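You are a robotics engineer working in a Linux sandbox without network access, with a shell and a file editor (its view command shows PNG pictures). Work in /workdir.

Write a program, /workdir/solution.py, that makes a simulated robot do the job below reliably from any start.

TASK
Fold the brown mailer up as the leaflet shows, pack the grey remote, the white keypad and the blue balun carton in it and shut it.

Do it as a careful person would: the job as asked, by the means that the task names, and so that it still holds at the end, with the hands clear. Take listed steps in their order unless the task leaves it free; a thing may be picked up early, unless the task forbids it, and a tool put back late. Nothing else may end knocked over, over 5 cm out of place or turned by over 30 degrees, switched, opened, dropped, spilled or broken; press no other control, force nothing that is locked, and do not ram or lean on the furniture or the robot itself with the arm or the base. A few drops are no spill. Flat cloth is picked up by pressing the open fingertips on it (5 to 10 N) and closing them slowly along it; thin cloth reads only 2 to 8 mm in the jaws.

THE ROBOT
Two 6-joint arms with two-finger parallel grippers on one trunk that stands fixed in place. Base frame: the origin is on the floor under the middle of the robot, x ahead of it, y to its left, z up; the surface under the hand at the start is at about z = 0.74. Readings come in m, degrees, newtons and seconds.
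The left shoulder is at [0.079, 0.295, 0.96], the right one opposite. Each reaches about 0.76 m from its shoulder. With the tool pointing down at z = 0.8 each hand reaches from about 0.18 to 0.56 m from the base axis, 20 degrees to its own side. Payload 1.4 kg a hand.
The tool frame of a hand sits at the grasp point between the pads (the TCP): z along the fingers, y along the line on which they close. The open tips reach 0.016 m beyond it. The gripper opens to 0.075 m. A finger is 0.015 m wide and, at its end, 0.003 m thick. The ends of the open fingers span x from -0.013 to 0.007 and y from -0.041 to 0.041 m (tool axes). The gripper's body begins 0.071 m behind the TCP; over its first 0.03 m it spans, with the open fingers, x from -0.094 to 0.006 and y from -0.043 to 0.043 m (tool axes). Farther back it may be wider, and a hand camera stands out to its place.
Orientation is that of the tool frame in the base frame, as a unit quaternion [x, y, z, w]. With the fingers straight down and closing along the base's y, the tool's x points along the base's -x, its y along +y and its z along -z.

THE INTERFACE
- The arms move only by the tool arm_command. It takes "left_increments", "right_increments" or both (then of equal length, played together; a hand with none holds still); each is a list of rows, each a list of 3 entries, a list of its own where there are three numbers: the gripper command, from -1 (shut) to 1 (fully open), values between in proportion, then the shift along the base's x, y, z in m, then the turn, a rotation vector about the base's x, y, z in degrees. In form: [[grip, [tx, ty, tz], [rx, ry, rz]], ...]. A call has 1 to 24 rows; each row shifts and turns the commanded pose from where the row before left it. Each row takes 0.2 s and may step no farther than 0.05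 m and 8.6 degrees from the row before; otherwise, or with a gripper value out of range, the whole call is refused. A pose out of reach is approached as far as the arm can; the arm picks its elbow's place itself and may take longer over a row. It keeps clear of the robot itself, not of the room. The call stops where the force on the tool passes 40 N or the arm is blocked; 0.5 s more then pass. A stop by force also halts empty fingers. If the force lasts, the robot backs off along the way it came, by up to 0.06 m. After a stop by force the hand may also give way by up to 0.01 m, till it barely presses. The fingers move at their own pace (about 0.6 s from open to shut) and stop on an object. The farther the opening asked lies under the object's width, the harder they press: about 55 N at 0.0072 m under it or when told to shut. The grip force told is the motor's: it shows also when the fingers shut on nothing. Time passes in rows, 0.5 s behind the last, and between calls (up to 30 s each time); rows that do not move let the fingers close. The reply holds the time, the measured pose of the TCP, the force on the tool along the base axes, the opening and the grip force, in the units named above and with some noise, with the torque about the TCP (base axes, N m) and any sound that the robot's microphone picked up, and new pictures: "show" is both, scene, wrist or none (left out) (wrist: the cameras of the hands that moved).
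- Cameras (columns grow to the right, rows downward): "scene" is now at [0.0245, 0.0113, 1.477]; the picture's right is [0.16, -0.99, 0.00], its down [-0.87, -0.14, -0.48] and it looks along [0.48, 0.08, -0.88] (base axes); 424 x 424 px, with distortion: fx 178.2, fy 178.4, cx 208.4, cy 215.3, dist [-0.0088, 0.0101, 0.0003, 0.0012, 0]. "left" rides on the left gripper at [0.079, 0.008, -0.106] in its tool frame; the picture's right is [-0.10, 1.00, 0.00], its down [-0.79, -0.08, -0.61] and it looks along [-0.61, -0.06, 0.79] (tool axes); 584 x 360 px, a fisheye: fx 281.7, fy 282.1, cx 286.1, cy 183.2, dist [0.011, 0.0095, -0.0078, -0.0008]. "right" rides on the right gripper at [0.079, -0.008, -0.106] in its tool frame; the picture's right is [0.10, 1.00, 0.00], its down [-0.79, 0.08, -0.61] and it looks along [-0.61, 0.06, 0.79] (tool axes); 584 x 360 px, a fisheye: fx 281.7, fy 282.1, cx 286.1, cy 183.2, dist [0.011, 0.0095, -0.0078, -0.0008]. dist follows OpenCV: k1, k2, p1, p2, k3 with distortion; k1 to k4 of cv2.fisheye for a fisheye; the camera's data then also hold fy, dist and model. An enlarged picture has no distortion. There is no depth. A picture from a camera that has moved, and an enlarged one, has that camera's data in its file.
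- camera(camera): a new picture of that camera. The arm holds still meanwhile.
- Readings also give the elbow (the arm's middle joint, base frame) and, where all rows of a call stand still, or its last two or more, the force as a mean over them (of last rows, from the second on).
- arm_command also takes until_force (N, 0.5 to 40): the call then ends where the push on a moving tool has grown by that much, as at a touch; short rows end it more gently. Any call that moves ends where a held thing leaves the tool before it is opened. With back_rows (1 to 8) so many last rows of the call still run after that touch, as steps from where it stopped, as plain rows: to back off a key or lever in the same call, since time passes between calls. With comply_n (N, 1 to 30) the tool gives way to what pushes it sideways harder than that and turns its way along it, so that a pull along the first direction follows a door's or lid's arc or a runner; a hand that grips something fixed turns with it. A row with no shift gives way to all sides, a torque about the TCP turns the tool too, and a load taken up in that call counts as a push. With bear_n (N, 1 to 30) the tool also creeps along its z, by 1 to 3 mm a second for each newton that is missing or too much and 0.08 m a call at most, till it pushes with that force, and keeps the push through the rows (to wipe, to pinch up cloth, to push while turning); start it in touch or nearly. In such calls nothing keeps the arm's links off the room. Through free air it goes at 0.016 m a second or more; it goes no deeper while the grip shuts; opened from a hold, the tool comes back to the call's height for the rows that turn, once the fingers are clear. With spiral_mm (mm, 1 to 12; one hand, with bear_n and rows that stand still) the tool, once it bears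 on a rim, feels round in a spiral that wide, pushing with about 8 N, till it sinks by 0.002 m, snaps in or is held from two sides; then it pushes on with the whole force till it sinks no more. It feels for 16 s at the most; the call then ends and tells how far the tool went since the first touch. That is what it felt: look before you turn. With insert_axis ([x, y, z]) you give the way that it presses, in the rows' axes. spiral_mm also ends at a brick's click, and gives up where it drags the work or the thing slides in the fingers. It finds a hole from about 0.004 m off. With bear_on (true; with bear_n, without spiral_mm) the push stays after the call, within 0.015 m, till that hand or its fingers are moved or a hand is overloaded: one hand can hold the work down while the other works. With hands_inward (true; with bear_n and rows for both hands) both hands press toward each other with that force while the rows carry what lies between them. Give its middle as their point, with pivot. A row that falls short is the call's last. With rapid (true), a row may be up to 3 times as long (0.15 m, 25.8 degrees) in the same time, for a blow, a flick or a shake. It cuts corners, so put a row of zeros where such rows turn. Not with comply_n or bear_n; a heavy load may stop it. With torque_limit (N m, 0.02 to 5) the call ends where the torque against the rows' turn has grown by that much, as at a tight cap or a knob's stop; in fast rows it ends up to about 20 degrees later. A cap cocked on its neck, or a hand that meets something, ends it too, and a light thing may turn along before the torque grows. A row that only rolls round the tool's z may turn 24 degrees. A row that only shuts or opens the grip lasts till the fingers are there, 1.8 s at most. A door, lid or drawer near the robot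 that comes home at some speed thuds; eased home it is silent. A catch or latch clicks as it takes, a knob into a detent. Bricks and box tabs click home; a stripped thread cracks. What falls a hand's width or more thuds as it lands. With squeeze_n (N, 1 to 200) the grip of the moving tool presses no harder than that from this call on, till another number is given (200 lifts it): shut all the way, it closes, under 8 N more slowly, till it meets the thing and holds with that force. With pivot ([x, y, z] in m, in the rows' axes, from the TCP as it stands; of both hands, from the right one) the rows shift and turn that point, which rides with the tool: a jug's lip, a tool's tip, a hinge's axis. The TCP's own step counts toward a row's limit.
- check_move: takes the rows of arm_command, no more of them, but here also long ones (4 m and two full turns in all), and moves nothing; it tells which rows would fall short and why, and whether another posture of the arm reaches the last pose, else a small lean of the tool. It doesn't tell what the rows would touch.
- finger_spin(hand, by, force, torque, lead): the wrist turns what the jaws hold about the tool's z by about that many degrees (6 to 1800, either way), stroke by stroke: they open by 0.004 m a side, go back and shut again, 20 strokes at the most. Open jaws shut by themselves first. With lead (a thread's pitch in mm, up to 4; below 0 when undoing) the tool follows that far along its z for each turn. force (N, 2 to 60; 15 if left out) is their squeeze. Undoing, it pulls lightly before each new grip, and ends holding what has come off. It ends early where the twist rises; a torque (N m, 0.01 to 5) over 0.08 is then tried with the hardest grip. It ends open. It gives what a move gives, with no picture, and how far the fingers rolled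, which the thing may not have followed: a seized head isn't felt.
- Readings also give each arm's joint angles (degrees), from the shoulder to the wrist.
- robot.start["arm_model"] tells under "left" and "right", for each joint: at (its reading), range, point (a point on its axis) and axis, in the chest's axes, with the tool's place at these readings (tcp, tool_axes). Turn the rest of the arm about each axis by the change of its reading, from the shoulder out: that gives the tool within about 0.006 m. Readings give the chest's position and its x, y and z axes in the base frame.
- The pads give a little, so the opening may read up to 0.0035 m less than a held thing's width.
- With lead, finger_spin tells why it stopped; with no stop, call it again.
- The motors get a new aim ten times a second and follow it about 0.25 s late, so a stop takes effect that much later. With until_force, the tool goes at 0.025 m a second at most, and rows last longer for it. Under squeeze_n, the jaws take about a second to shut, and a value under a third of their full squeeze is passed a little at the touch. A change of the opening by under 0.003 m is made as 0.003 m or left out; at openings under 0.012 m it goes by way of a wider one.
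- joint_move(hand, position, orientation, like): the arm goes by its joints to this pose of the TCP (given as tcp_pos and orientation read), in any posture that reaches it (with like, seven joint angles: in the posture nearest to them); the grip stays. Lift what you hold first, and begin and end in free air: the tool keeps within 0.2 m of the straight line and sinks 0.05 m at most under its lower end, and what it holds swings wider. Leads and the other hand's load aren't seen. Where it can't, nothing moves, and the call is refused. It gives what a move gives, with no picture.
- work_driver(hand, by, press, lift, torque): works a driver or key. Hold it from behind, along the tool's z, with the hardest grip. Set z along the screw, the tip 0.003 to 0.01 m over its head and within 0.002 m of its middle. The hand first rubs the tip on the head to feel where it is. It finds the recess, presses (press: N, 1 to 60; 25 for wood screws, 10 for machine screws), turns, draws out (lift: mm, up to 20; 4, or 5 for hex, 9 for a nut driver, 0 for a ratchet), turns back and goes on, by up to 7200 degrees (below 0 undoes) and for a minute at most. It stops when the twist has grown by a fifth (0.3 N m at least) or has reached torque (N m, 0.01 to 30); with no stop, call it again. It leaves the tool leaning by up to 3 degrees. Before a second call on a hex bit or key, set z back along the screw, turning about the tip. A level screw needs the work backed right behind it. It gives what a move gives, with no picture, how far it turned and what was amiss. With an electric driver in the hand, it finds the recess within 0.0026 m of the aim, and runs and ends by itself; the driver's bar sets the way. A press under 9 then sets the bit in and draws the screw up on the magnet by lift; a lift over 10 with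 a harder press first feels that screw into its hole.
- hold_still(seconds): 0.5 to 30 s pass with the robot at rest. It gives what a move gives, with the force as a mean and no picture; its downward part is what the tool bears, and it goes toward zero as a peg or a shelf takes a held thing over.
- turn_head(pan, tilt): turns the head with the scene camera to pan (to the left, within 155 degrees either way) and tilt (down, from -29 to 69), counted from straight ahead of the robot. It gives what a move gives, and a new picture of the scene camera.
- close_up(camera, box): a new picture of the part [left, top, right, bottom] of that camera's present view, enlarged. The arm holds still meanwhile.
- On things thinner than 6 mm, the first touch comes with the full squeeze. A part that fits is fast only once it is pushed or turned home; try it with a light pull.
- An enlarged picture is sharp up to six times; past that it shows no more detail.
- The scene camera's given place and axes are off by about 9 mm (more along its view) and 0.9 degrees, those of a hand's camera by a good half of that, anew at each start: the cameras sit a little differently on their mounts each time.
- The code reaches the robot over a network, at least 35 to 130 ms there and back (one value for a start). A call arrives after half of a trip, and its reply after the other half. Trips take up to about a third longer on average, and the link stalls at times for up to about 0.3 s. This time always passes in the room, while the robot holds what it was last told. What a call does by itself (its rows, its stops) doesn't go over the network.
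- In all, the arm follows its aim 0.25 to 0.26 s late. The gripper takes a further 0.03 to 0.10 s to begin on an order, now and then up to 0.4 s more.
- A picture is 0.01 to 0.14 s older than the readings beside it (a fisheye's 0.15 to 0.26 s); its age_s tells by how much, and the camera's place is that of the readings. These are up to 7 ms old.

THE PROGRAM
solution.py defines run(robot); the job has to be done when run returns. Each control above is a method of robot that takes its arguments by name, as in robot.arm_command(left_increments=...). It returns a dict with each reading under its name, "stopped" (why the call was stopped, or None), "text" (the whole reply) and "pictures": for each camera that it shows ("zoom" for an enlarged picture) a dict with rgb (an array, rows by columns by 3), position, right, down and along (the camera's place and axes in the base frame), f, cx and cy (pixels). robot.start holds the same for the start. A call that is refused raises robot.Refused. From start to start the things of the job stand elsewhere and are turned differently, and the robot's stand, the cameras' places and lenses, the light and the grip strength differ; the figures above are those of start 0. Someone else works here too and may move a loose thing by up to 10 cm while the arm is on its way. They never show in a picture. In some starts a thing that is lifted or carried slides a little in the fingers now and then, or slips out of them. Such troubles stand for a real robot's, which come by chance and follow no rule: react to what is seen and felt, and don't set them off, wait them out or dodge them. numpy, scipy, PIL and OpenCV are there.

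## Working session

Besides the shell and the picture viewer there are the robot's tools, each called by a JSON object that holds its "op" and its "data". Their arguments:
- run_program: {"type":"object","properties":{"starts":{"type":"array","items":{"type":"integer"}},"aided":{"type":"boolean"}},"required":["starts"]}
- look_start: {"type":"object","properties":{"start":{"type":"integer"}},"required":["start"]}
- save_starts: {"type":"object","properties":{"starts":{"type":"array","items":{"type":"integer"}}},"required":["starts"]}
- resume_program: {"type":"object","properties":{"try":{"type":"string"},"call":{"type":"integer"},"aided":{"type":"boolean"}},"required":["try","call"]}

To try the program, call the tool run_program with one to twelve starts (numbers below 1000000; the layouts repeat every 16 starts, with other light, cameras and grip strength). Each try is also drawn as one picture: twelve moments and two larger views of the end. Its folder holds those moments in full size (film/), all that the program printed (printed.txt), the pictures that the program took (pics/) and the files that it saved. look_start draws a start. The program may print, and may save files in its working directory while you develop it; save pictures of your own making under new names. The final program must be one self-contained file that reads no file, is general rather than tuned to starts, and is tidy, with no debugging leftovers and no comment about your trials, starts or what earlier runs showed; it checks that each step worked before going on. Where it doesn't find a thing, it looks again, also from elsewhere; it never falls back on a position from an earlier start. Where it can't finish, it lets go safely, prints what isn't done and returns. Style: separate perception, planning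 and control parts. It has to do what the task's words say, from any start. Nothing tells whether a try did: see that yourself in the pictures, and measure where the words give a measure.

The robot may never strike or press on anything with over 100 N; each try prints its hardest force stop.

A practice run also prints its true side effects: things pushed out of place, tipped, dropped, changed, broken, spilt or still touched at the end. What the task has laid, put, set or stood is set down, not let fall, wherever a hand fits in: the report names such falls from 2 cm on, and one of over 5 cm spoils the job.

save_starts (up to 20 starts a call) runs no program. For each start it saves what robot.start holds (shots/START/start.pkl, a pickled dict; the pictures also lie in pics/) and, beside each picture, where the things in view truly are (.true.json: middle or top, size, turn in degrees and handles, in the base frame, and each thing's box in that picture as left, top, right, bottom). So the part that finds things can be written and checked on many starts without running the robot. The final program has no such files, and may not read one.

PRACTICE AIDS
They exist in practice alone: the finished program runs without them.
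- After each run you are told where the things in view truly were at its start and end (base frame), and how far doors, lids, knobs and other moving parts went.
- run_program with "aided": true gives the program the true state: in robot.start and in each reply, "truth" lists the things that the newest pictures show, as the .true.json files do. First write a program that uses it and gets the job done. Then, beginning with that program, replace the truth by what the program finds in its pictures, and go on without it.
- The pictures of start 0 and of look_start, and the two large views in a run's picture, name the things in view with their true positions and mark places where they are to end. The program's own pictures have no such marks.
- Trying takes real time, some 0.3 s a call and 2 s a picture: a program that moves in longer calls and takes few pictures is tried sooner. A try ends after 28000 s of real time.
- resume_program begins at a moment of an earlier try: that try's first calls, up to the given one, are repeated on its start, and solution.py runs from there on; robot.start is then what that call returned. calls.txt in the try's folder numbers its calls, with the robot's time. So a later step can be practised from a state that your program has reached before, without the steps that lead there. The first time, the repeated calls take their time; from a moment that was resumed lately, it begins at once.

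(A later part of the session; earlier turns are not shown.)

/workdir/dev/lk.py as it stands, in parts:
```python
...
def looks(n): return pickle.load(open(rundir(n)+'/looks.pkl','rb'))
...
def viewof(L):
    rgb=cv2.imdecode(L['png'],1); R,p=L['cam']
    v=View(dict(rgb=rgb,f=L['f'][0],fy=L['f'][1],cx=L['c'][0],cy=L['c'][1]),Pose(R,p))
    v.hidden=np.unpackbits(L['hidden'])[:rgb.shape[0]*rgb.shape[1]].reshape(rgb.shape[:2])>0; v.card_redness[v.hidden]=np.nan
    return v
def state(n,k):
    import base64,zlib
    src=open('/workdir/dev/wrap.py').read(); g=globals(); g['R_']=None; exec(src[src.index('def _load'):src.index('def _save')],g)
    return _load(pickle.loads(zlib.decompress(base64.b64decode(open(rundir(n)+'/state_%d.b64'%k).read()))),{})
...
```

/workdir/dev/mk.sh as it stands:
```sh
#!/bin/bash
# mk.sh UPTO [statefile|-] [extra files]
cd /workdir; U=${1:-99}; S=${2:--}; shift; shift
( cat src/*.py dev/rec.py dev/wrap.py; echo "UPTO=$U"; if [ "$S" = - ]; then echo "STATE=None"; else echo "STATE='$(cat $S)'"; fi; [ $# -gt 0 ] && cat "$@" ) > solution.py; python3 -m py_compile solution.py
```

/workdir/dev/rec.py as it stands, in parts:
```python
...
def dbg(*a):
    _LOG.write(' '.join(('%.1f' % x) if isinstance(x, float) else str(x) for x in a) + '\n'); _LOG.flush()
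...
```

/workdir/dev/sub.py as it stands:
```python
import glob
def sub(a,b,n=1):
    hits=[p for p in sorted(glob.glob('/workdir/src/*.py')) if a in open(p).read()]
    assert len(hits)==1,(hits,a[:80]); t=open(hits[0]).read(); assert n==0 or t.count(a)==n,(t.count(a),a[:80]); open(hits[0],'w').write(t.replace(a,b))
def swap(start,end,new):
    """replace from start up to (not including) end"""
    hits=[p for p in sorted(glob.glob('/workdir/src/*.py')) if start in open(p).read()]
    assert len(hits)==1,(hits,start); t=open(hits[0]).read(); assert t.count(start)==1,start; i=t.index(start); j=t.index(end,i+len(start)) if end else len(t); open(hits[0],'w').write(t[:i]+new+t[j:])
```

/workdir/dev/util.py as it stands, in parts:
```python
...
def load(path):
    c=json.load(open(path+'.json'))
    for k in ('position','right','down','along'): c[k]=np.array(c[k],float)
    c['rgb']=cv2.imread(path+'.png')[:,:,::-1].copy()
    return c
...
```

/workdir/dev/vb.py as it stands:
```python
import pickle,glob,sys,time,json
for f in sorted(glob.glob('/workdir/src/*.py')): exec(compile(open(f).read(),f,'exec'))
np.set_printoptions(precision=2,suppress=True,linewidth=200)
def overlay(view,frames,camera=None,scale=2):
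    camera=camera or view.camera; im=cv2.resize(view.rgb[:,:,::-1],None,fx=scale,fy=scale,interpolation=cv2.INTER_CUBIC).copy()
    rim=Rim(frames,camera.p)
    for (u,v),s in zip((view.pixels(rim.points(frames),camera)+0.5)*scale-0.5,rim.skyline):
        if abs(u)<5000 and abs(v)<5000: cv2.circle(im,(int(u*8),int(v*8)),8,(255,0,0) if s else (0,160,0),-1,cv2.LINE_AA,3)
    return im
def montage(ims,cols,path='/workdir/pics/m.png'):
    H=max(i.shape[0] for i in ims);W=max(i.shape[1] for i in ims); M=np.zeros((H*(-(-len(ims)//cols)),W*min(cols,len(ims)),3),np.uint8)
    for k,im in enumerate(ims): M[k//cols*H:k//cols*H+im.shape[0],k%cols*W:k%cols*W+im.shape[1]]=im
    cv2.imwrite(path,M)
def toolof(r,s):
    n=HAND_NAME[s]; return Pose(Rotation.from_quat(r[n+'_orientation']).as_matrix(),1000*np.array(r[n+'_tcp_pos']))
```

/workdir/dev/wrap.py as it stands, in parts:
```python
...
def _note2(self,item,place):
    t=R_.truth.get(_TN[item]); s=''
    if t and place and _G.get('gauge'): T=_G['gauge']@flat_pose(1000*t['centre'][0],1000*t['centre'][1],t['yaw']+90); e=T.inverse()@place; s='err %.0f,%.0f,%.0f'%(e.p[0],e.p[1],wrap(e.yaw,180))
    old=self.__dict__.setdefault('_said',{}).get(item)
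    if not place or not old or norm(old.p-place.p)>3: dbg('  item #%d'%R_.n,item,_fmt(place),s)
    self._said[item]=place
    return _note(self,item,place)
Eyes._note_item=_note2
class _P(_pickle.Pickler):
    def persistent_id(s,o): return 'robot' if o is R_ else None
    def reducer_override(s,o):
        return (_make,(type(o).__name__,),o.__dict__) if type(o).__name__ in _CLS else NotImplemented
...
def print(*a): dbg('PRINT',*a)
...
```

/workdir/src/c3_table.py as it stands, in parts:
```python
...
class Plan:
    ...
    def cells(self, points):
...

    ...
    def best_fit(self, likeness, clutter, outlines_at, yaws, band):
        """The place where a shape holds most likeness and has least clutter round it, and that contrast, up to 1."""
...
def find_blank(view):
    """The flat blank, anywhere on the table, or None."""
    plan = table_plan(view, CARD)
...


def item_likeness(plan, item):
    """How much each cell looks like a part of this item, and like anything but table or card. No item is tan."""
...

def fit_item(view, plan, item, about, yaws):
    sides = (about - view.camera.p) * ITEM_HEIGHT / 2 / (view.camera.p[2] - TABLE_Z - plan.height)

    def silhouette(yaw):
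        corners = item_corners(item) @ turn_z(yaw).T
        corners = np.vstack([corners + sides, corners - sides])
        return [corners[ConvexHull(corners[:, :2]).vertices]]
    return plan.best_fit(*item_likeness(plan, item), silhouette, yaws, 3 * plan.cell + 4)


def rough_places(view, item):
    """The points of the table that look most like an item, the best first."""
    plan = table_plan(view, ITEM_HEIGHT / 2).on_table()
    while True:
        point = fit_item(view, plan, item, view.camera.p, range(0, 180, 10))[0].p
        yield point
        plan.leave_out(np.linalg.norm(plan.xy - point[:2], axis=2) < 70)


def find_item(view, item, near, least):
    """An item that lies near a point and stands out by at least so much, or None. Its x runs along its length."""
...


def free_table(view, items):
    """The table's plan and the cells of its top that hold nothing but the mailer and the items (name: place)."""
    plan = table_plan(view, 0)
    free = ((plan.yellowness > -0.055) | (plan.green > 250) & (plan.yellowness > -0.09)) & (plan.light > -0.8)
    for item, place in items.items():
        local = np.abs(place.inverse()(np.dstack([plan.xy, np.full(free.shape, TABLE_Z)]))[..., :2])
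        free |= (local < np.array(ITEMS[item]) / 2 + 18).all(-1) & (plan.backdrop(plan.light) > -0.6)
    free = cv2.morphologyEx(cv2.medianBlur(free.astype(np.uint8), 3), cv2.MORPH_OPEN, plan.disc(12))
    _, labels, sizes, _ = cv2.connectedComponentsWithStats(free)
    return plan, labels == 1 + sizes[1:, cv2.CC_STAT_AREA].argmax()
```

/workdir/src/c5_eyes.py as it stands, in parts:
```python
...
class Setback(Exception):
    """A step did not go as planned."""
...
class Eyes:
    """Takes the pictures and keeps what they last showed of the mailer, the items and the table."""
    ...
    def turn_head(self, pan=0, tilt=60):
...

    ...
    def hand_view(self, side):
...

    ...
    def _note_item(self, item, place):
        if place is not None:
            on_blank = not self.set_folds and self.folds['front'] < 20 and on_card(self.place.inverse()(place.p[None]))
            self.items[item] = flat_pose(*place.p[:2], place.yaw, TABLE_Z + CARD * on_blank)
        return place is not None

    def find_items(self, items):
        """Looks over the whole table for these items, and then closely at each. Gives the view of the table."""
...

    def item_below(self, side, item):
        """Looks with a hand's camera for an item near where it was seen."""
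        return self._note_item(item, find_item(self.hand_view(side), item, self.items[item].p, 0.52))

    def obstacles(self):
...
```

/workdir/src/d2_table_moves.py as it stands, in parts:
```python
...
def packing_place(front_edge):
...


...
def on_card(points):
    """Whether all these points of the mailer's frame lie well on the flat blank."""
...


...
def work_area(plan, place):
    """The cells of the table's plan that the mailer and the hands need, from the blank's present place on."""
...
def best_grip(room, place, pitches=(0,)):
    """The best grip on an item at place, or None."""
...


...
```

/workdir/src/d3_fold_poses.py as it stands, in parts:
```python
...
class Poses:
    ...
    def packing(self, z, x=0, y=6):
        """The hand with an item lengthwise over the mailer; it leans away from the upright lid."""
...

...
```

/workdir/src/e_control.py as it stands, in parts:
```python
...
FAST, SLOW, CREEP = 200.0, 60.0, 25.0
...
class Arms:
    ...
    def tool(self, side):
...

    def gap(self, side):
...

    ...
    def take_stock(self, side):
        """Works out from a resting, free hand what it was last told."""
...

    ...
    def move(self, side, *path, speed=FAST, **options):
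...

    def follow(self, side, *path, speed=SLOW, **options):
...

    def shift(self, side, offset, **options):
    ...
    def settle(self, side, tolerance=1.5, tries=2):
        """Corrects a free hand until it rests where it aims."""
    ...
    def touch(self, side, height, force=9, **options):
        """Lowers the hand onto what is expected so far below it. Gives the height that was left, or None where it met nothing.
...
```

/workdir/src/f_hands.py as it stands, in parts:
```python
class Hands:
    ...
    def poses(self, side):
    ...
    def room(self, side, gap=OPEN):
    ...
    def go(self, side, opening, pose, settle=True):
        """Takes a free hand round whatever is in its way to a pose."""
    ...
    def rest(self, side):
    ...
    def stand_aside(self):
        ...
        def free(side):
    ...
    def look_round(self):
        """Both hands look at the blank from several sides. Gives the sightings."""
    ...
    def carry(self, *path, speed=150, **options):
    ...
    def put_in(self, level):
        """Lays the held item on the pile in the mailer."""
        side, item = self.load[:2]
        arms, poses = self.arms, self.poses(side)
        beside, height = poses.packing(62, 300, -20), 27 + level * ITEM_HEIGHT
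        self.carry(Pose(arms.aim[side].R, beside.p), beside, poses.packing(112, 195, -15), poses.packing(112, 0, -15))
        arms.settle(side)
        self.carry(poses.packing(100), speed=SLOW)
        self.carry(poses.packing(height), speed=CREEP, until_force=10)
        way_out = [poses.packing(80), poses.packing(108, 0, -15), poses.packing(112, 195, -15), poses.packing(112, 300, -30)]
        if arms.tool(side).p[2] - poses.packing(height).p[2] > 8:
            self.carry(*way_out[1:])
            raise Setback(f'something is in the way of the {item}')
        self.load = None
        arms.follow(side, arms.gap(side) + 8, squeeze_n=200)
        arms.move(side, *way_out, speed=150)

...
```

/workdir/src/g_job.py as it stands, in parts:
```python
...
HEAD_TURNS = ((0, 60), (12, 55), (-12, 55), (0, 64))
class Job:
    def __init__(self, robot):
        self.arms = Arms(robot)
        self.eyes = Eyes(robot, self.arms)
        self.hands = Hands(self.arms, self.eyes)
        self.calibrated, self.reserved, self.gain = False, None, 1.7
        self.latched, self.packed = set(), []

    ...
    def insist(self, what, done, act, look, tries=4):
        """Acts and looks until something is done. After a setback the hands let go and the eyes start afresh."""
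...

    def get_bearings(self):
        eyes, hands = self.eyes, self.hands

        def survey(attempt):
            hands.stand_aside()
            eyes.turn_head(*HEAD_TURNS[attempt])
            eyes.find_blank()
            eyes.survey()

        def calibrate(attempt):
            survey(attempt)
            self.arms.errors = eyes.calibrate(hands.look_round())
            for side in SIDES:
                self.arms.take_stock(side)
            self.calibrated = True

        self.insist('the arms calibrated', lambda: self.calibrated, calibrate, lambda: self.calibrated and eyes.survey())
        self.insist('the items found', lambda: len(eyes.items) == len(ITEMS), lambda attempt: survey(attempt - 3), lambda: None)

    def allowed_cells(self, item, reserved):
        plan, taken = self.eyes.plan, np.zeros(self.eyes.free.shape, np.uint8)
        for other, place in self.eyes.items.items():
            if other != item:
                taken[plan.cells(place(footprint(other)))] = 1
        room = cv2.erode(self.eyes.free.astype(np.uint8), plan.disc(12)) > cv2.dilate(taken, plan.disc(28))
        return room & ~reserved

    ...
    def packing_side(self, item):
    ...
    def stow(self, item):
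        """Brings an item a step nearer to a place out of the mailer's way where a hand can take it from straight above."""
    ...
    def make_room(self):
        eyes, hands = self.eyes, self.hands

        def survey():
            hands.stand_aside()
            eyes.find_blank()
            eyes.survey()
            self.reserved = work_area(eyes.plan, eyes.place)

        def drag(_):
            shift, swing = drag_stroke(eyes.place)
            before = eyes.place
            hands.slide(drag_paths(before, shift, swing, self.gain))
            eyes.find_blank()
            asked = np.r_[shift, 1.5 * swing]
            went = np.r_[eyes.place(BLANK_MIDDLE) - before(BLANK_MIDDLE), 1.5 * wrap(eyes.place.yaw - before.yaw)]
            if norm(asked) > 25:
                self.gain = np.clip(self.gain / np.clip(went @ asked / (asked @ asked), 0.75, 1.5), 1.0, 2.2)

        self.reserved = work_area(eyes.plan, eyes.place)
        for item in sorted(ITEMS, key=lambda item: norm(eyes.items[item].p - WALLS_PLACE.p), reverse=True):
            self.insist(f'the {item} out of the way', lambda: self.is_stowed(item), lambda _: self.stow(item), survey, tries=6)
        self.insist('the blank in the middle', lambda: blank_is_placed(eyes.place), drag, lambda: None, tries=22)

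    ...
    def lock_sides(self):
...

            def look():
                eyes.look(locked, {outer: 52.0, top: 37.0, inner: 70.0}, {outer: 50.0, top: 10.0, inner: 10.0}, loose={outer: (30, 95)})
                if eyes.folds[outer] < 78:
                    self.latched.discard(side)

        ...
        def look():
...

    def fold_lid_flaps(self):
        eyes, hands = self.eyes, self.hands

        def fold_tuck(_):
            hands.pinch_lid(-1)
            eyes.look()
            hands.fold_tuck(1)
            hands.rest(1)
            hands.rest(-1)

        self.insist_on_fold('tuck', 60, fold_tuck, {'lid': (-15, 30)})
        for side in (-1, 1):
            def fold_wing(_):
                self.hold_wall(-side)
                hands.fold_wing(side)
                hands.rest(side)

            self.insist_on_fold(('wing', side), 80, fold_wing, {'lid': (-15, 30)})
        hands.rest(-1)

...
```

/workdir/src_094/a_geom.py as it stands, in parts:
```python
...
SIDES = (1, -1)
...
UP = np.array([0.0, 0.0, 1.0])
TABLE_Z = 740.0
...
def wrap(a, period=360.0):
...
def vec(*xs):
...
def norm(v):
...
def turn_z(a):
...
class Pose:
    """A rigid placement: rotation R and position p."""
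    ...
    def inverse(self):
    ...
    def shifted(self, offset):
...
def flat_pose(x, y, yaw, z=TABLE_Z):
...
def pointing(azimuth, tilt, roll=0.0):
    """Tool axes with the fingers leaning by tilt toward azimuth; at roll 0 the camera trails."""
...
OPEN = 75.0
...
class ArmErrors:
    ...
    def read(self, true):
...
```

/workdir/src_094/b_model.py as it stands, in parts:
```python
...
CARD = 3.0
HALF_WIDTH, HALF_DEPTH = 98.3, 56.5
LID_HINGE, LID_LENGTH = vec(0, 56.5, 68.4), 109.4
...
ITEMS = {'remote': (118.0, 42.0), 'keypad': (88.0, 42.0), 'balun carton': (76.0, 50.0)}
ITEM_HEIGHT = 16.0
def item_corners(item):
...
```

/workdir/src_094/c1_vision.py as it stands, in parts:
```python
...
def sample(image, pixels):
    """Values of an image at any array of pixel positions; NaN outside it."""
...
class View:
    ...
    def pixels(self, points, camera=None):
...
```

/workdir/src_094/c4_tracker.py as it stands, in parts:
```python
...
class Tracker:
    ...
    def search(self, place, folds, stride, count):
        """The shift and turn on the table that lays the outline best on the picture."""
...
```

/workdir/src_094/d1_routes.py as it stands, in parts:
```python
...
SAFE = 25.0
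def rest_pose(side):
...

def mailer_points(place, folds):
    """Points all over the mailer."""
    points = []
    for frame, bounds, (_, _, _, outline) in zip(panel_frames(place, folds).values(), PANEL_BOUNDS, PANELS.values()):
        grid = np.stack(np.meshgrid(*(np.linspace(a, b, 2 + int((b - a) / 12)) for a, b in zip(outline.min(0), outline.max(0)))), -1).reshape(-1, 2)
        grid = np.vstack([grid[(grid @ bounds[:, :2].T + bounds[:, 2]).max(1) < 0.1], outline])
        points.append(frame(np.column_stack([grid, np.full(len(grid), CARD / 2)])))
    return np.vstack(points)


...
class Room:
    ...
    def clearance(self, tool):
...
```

```bash
cd /workdir; cat > /tmp/q.py <<'EOF'
exec(open('/workdir/dev/lk.py').read().split("if __name__")[0])
np.set_printoptions(precision=0,suppress=True,linewidth=200)
for d in sorted(glob.glob('/workdir/runs/0[789]*')):
    try: R=pickle.load(open(d+'/rec.pkl','rb'))
    except Exception: continue
    last={}
    for a,c in zip(R,R[1:]):
        if 'items' not in c or 'left_tcp_pos' not in c['r']: continue
        for k,t in list(c['items'].items())+[('box',c['box'])]:
            if not t: continue
            p=1000*np.array(t['centre']); hands=[1000*np.array(c['r'][n+'_tcp_pos']) for n in('left','right')]; near=min(hands,key=lambda h:norm(h-p))
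            if k in last and norm(p-last[k][0])>25 and abs(p[2]-last[k][0][2])<3 and p[2]<760:
                held=any(abs(1000*c['r'][n+'_finger_gap']-45)<8 for n in('left','right'))
                if not held and (k!='box' or c['n']<60) : print(d[-11:],c['n'],c['name'],'t%.0f'%c['r']['time_s'],k,last[k][0],'->',p,'hand',last[k][1],'->',near, 'gap',c['r']['left_finger_gap'],c['r']['right_finger_gap'])
            last[k]=(p,near)
EOF
python3 /tmp/q.py | cut -c1-200 | tail -30
```

```text
/071_start8 18 arm_command t520 box [405. -19. 742.] -> [430.  -8. 743.] hand [346.  26. 776.] -> [363.  29. 777.] gap 0.0021 0.0189
/072_start8 9 arm_command t507 box [416. -37. 741.] -> [ 447. -110.  741.] hand [346.  68. 829.] -> [378.   5. 814.] gap 0.0362 0.0
/074_start8 3 arm_command t541 box [417. -14. 743.] -> [383. -11. 743.] hand [354.  27. 775.] -> [321.  30. 776.] gap 0.0019 0.0253
/078_start8 3 arm_command t541 box [417. -14. 743.] -> [383. -11. 743.] hand [354.  27. 775.] -> [321.  31. 776.] gap 0.0019 0.0253
/079_start8 3 arm_command t541 box [417. -14. 743.] -> [383. -11. 743.] hand [354.  27. 775.] -> [321.  30. 776.] gap 0.0019 0.0253
/084_start8 32 arm_command t784 white keypad [ 354. -293.  748.] -> [ 352. -334.  748.] hand [327. -52. 867.] -> [ 303. -328.  930.] gap 0.036 0.0602
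094_start64 159 hold_still t230 grey remote [293. 394. 748.] -> [274. 430. 748.] hand [296. 383. 784.] -> [301. 386. 783.] gap 0.075 0.075
094_start64 242 arm_command t342 blue balun carton [ 578. -225.  748.] -> [ 537. -231.  748.] hand [ 578. -228.  769.] -> [ 533. -237.  767.] gap 0.0604 0.0
094_start66 59 arm_command t86 grey remote [674. 315. 748.] -> [614. 296. 748.] hand [673. 320. 784.] -> [611. 298. 783.] gap 0.0 0.075
094_start66 151 arm_command t200 blue balun carton [ 662. -144.  748.] -> [ 607. -169.  748.] hand [ 664. -143.  770.] -> [ 608. -170.  768.] gap 0.0604 0.0
```

```bash
cd /workdir; python3 - <<'EOF'
exec(open('/workdir/dev/lk.py').read().split("if __name__")[0])
ims=[]
for run,ns in (('094_start65',(389,416,438,461)),('094_start66',(618,658,682,703)),('094_start68',(613,642,667,690)),('094_start70',(507,535,560,583))):
    for L in looks(run):
        if L['n'] in ns:
            v=viewof(L); c=v.pixels(Pose(*L['out'][:2])((0,0,30))).astype(int); ims.append(cv2.resize(v.rgb[c[1]-70:c[1]+70,c[0]-105:c[0]+105,::-1],(300,200)))
montage(ims,4)
EOF
```

```text
(no output)
```

View /workdir/pics/m.png

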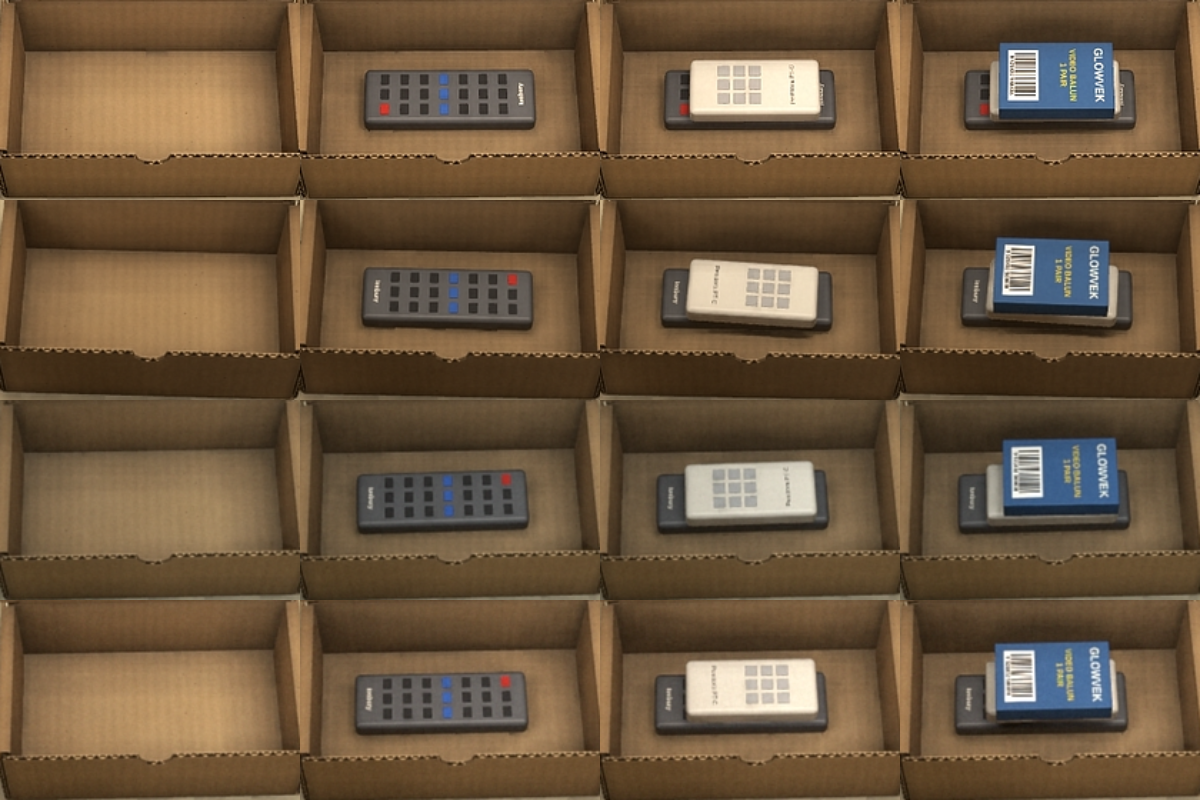

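```bash
cd /workdir; python3 - <<'EOF'
exec(open('/workdir/dev/sub.py').read())
swap("def fit_item(view, plan, item, about, yaws):","def rough_places",'''def fit_item(view, plan, item, about, yaws):
    eye = view.camera.p - (*about[:2], TABLE_Z)

    def silhouette(yaw):
        corners = item_corners(item) @ turn_z(yaw).T
        corners = np.vstack([eye + (corners - eye) * (eye[2] - plan.height) / (eye[2] - z) for z in (0, ITEM_HEIGHT)])
        return [corners[ConvexHull(corners[:, :2]).vertices]]
    return plan.best_fit(*item_likeness(plan, item), silhouette, yaws, 3 * plan.cell + 4)


''')
sub('''def free_table(view, items):''','''def contents(view, place):
    """How many square millimetres of each item's colour show through the open top of the mailer."""
    x, y = np.meshgrid(np.arange(-88, 89, 2.0), np.arange(-54, 55, 2.0))
    pixels = view.pixels(place(np.dstack([x, y, np.full(x.shape, LID_HINGE[2])])))
    redness, yellowness, light = (sample(layer, pixels) for layer in (view.redness, view.yellowness, view.light))
    card = yellowness > np.percentile(yellowness, 60) - 0.1
    foreign = yellowness < np.median(yellowness[card]) - 0.2
    blue, bright = redness < np.median(redness[card]) - 0.5, light > np.percentile(light[card], 80) + 0.15
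    colours = {'remote': ~blue & ~bright, 'keypad': ~blue & bright, 'balun carton': blue}
    return {item: 4 * (foreign & colour).sum() for item, colour in colours.items()}


def free_table(view, items):''')
sub('''    def item_below(self, side, item):
        """Looks with a hand's camera for an item near where it was seen."""
        return self._note_item(item, find_item(self.hand_view(side), item, self.items[item].p, 0.52))
''','''    def item_below(self, side, item, near=None):
        """Looks with a hand's camera for an item where it was last seen or, with more caution, near some other point."""
        near, least = (self.items[item].p, 0.52) if near is None else (near, 0.75)
        return self._note_item(item, find_item(self.hand_view(side), item, near, least))

    def look_inside(self):
        return contents(self.look(), self.place)
''')
EOF
cat > /tmp/q.py <<'EOF'
exec(open('/workdir/dev/lk.py').read().split("if __name__")[0])
for run,ns in (('094_start65',(389,416,438,461)),('094_start66',(618,658,682,703)),('094_start68',(613,642,667,690)),('094_start70',(507,535,560,583))):
    print([list(map(int,contents(viewof(L),Pose(*L['out'][:2])).values())) for L in looks(run) if L['n'] in ns])
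EOF
python3 /tmp/q.py; sed -n '/def take/,/def carry/p' src/f_hands.py
```

```text
[[0, 0, 0], [3908, 136, 64], [928, 3144, 0], [1724, 1668, 2084]]
[[0, 0, 0], [4016, 72, 64], [900, 3312, 0], [1788, 1864, 1896]]
[[0, 0, 0], [4144, 48, 56], [904, 3300, 0], [1664, 1928, 1968]]
[[0, 0, 0], [3948, 80, 60], [1376, 3312, 0], [2048, 1884, 1860]]
    def take(self, side, item, pitches=(0,)):
        """Grips an item across its width and lifts it a little."""
        arms, eyes = self.arms, self.eyes

        def come_over():
            grip = best_grip(self.room(side), eyes.items[item], pitches) if item in eyes.items else None
            if grip is None:
                raise Setback(f'the {item} is not where the hand can take it')
            self.go(side, OPEN, (eyes.items[item] @ grip).shifted(85 * UP), settle=False)
            return grip

        come_over()
        expected = eyes.items[item]
        if not eyes.item_below(side, item):
            self.rest(side)
            eyes.find_items([item])
        grip = come_over()
        place = eyes.items[item]
        if norm(place.p - expected.p) > 25:
            eyes.item_below(side, item)
            grip, place = come_over(), eyes.items[item]
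        arms.move(side, (place @ grip).shifted(22 * UP))
        arms.settle(side)
        arms.touch(side, 22)
        height = arms.tool(side).p[2] - (place @ grip).p[2]
        if height > 5:
            raise Setback(f'a finger came down on something beside the {item}')
        arms.follow(side, (place @ grip).shifted((height + 3.5) * UP))
        arms.follow(side, 0, squeeze_n=25)
        if not -6 < arms.gap(side) - ITEMS[item][1] < 3:
            arms.follow(side, OPEN, squeeze_n=200)
            raise Setback(f'the jaws did not shut across the {item}')
        self.load = (side, item, eyes.items.pop(item), grip)
        self.carry((place @ grip).shifted(32 * UP), speed=100)

    def carry(self, *path, speed=150, **options):
```

```bash
cd /workdir; python3 - <<'EOF'
exec(open('/workdir/dev/sub.py').read())
swap("    def take(self, side, item, pitches=(0,)):","    def carry(self",'''    def search(self, item):
        """Looks for an item with the hands' cameras."""
        for side in SIDES:
            found = False
            for pose in lookouts(side):
                if not found and self.room(side).clearance(pose) > SAFE:
                    self.go(side, OPEN, pose, settle=False)
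                    found = self.eyes.item_in_sight(side, item)
            self.rest(side)
            if found:
                return

    def _come_over(self, side, item, pitches):
        """Brings the open hand over an item. Gives the item's place and the grip for it."""
        place = self.eyes.items.get(item)
        grip = place and best_grip(self.room(side), place, pitches)
        if grip is None:
            raise Setback(f'the {item} is not where the hand can take it')
        self.go(side, OPEN, (place @ grip).shifted(85 * UP), settle=False)
        return place, grip

    def _come_round(self, side, item, pitches):
        """Lowers the open fingers on either side of an item, and looks on the way in case it is moved meanwhile."""
        arms, eyes = self.arms, self.eyes
        for chances_left in (3, 2, 1, 0):
            place, _ = self._come_over(side, item, pitches)
            if not eyes.item_below(side, item):
                self.rest(side)
                eyes.find_items([item])
            if chances_left and item in eyes.items and norm(eyes.items[item].p - place.p) > 25:
                continue
            place, grip = self._come_over(side, item, pitches)
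            arms.move(side, (place @ grip).shifted(22 * UP))
            arms.settle(side)
            arms.touch(side, 22)
            height = arms.tool(side).p[2] - (place @ grip).p[2]
            arms.follow(side, (place @ grip).shifted((height + 3.5) * UP))
            moved = chances_left and eyes.item_below(side, item) and norm(eyes.items[item].p - place.p) > 14
            if height < 6 and not moved:
                return place, grip
            arms.shift(side, 50 * UP, speed=FAST)
        raise Setback(f'a finger came down on something beside the {item}')

    def take(self, side, item, pitches=(0,)):
        """Grips an item across its width and lifts it a little."""
        arms = self.arms
        place, grip = self._come_round(side, item, pitches)
        arms.follow(side, 0, squeeze_n=25)
        if not -6 < arms.gap(side) - ITEMS[item][1] < 3:
            arms.follow(side, OPEN, squeeze_n=200)
            raise Setback(f'the jaws did not shut across the {item}')
        del self.eyes.items[item]
        self.load = (side, item, place, grip)
        self.carry((place @ grip).shifted(32 * UP), speed=100)

''')
swap("    def item_below(self, side, item, near=None):","    def look_inside",'''    def item_below(self, side, item):
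        """Looks with a hand's camera for an item near where it was seen."""
        return self._note_item(item, find_item(self.hand_view(side), item, self.items[item].p, 0.52))

    def item_in_sight(self, side, item):
        """Looks for an item all over the picture of a hand's camera."""
        view = self.hand_view(side)
        return any(self._note_item(item, find_item(view, item, near, least)) for near, least in zip(rough_places(view, item), (0.7, 0.75)))

''')
sub('''def mailer_points(place, folds):''','''def lookouts(side):
    """Poses from which a hand's camera sees its half of the table, and round the mailer."""
    return [rest_pose(side), Pose(pointing(30 * side, 10), (440, -320 * side, 930))]


def mailer_points(place, folds):''')
sub('''        if place is not None:
            on_blank = not self.set_folds and self.folds['front'] < 20 and on_card(self.place.inverse()(place.p[None]))
            self.items[item] = flat_pose(*place.p[:2], place.yaw, TABLE_Z + CARD * on_blank)
        return place is not None
''','''        """Keeps an item's place, unless there is none or it lies within the folded mailer."""
        local = place and self.place.inverse()(place.p[None])
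        if place is None or self.set_folds and (np.abs(local[0, :2]) < (HALF_WIDTH, HALF_DEPTH + 30)).all():
            return False
        on_blank = self.folds['front'] < 20 and on_card(local)
        self.items[item] = flat_pose(*place.p[:2], place.yaw, TABLE_Z + CARD * on_blank)
        return True
''')
swap("    def get_bearings(self):","    def allowed_cells",'''    def search_missing(self):
        for item in ITEMS:
            if item not in self.eyes.items and item not in self.packed:
                self.hands.search(item)

    def survey(self):
        self.hands.stand_aside()
        self.eyes.find_blank()
        self.eyes.survey()
        self.reserved = work_area(self.eyes.plan, self.eyes.place)
        if self.calibrated:
            self.search_missing()

    def get_bearings(self):
        eyes, hands = self.eyes, self.hands

        def calibrate(attempt):
            eyes.turn_head(*HEAD_TURNS[attempt])
            self.survey()
            self.arms.errors = eyes.calibrate(hands.look_round())
            for side in SIDES:
                self.arms.take_stock(side)
            self.calibrated = True

        self.insist('the arms calibrated', lambda: self.calibrated, calibrate, lambda: None)
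        eyes.items.clear()
        self.insist('the items found', lambda: len(eyes.items) == len(ITEMS), lambda _: self.survey(), lambda: None)

''')
swap("        def survey():\n            hands.stand_aside()\n            eyes.find_blank()","        def drag(_):","")
sub("        self.reserved = work_area(eyes.plan, eyes.place)\n        for item in sorted","        for item in sorted")
sub("lambda _: self.stow(item), survey, tries=6)","lambda _: self.stow(item), self.survey, tries=8)")
swap("        def look():\n            hands.stand_aside()\n            eyes.look()","    def fold_lid_flaps",'''        def look(item=None):
            hands.stand_aside()
            inside = eyes.look_inside()
            if item and inside[item] > self.inside[item] + 900:
                self.packed.append(item)
            self.inside = inside
            eyes.find_items([other for other in ITEMS if other not in self.packed])
            self.search_missing()

        def put_in(item):
            side = self.packing_side(item)
            if side is None:
                return self.stow(item)
            hands.take(side, item)
            hands.put_in(len(self.packed))
            hands.rest(side)

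        goal = packing_place(eyes.plan.xy[eyes.free[:, eyes.plan.cells(vec(0, 0))[1]].argmax(), 0, 0])
        self.insist('the mailer in place for packing', lambda: not any(hands.holds.values()) and norm(eyes.place.p - goal.p) < 12, place_mailer, look)
        for item in ITEMS:
            self.insist(f'the {item} packed', lambda: item in self.packed, lambda _: put_in(item), lambda: look(item), tries=7)

''')
sub("self.latched, self.packed = set(), []","self.latched, self.packed, self.inside = set(), [], None")
sub('''        self.carry(poses.packing(height), speed=CREEP, until_force=10)
''','''        self.carry(poses.packing(height), speed=CREEP, until_force=10)
''')
EOF
sed -n '/    def pack(self)/,/def fold_lid_flaps/p' src/g_job.py | head -16; python3 - <<'EOF'
t=open('/workdir/dev/wrap.py').read()
t=t.replace("""    old=self.__dict__""","""    if t and _G.get('gauge') is None: s=''
    old=self.__dict__""")
t=t.replace("class _P(_pickle","""_li=Eyes.look_inside
def _li2(self):
    o=_li(self); dbg('  inside',[int(v) for v in o.values()]); return o
Eyes.look_inside=_li2
class _P(_pickle""")
open('/workdir/dev/wrap.py','w').write(t)
EOF
dev/mk.sh 99 -
```

```text
    def pack(self):
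        eyes, hands = self.eyes, self.hands

        def place_mailer(_):
            side = next((s for s in SIDES if hands.holds[s]), -1)
            self.hold_wall(side)
            hands.shift_mailer(side, goal)
            hands.rest(side)

        def look(item=None):
            hands.stand_aside()
            inside = eyes.look_inside()
            if item and inside[item] > self.inside[item] + 900:
                self.packed.append(item)
            self.inside = inside
            eyes.find_items([other for other in ITEMS if other not in self.packed])
```

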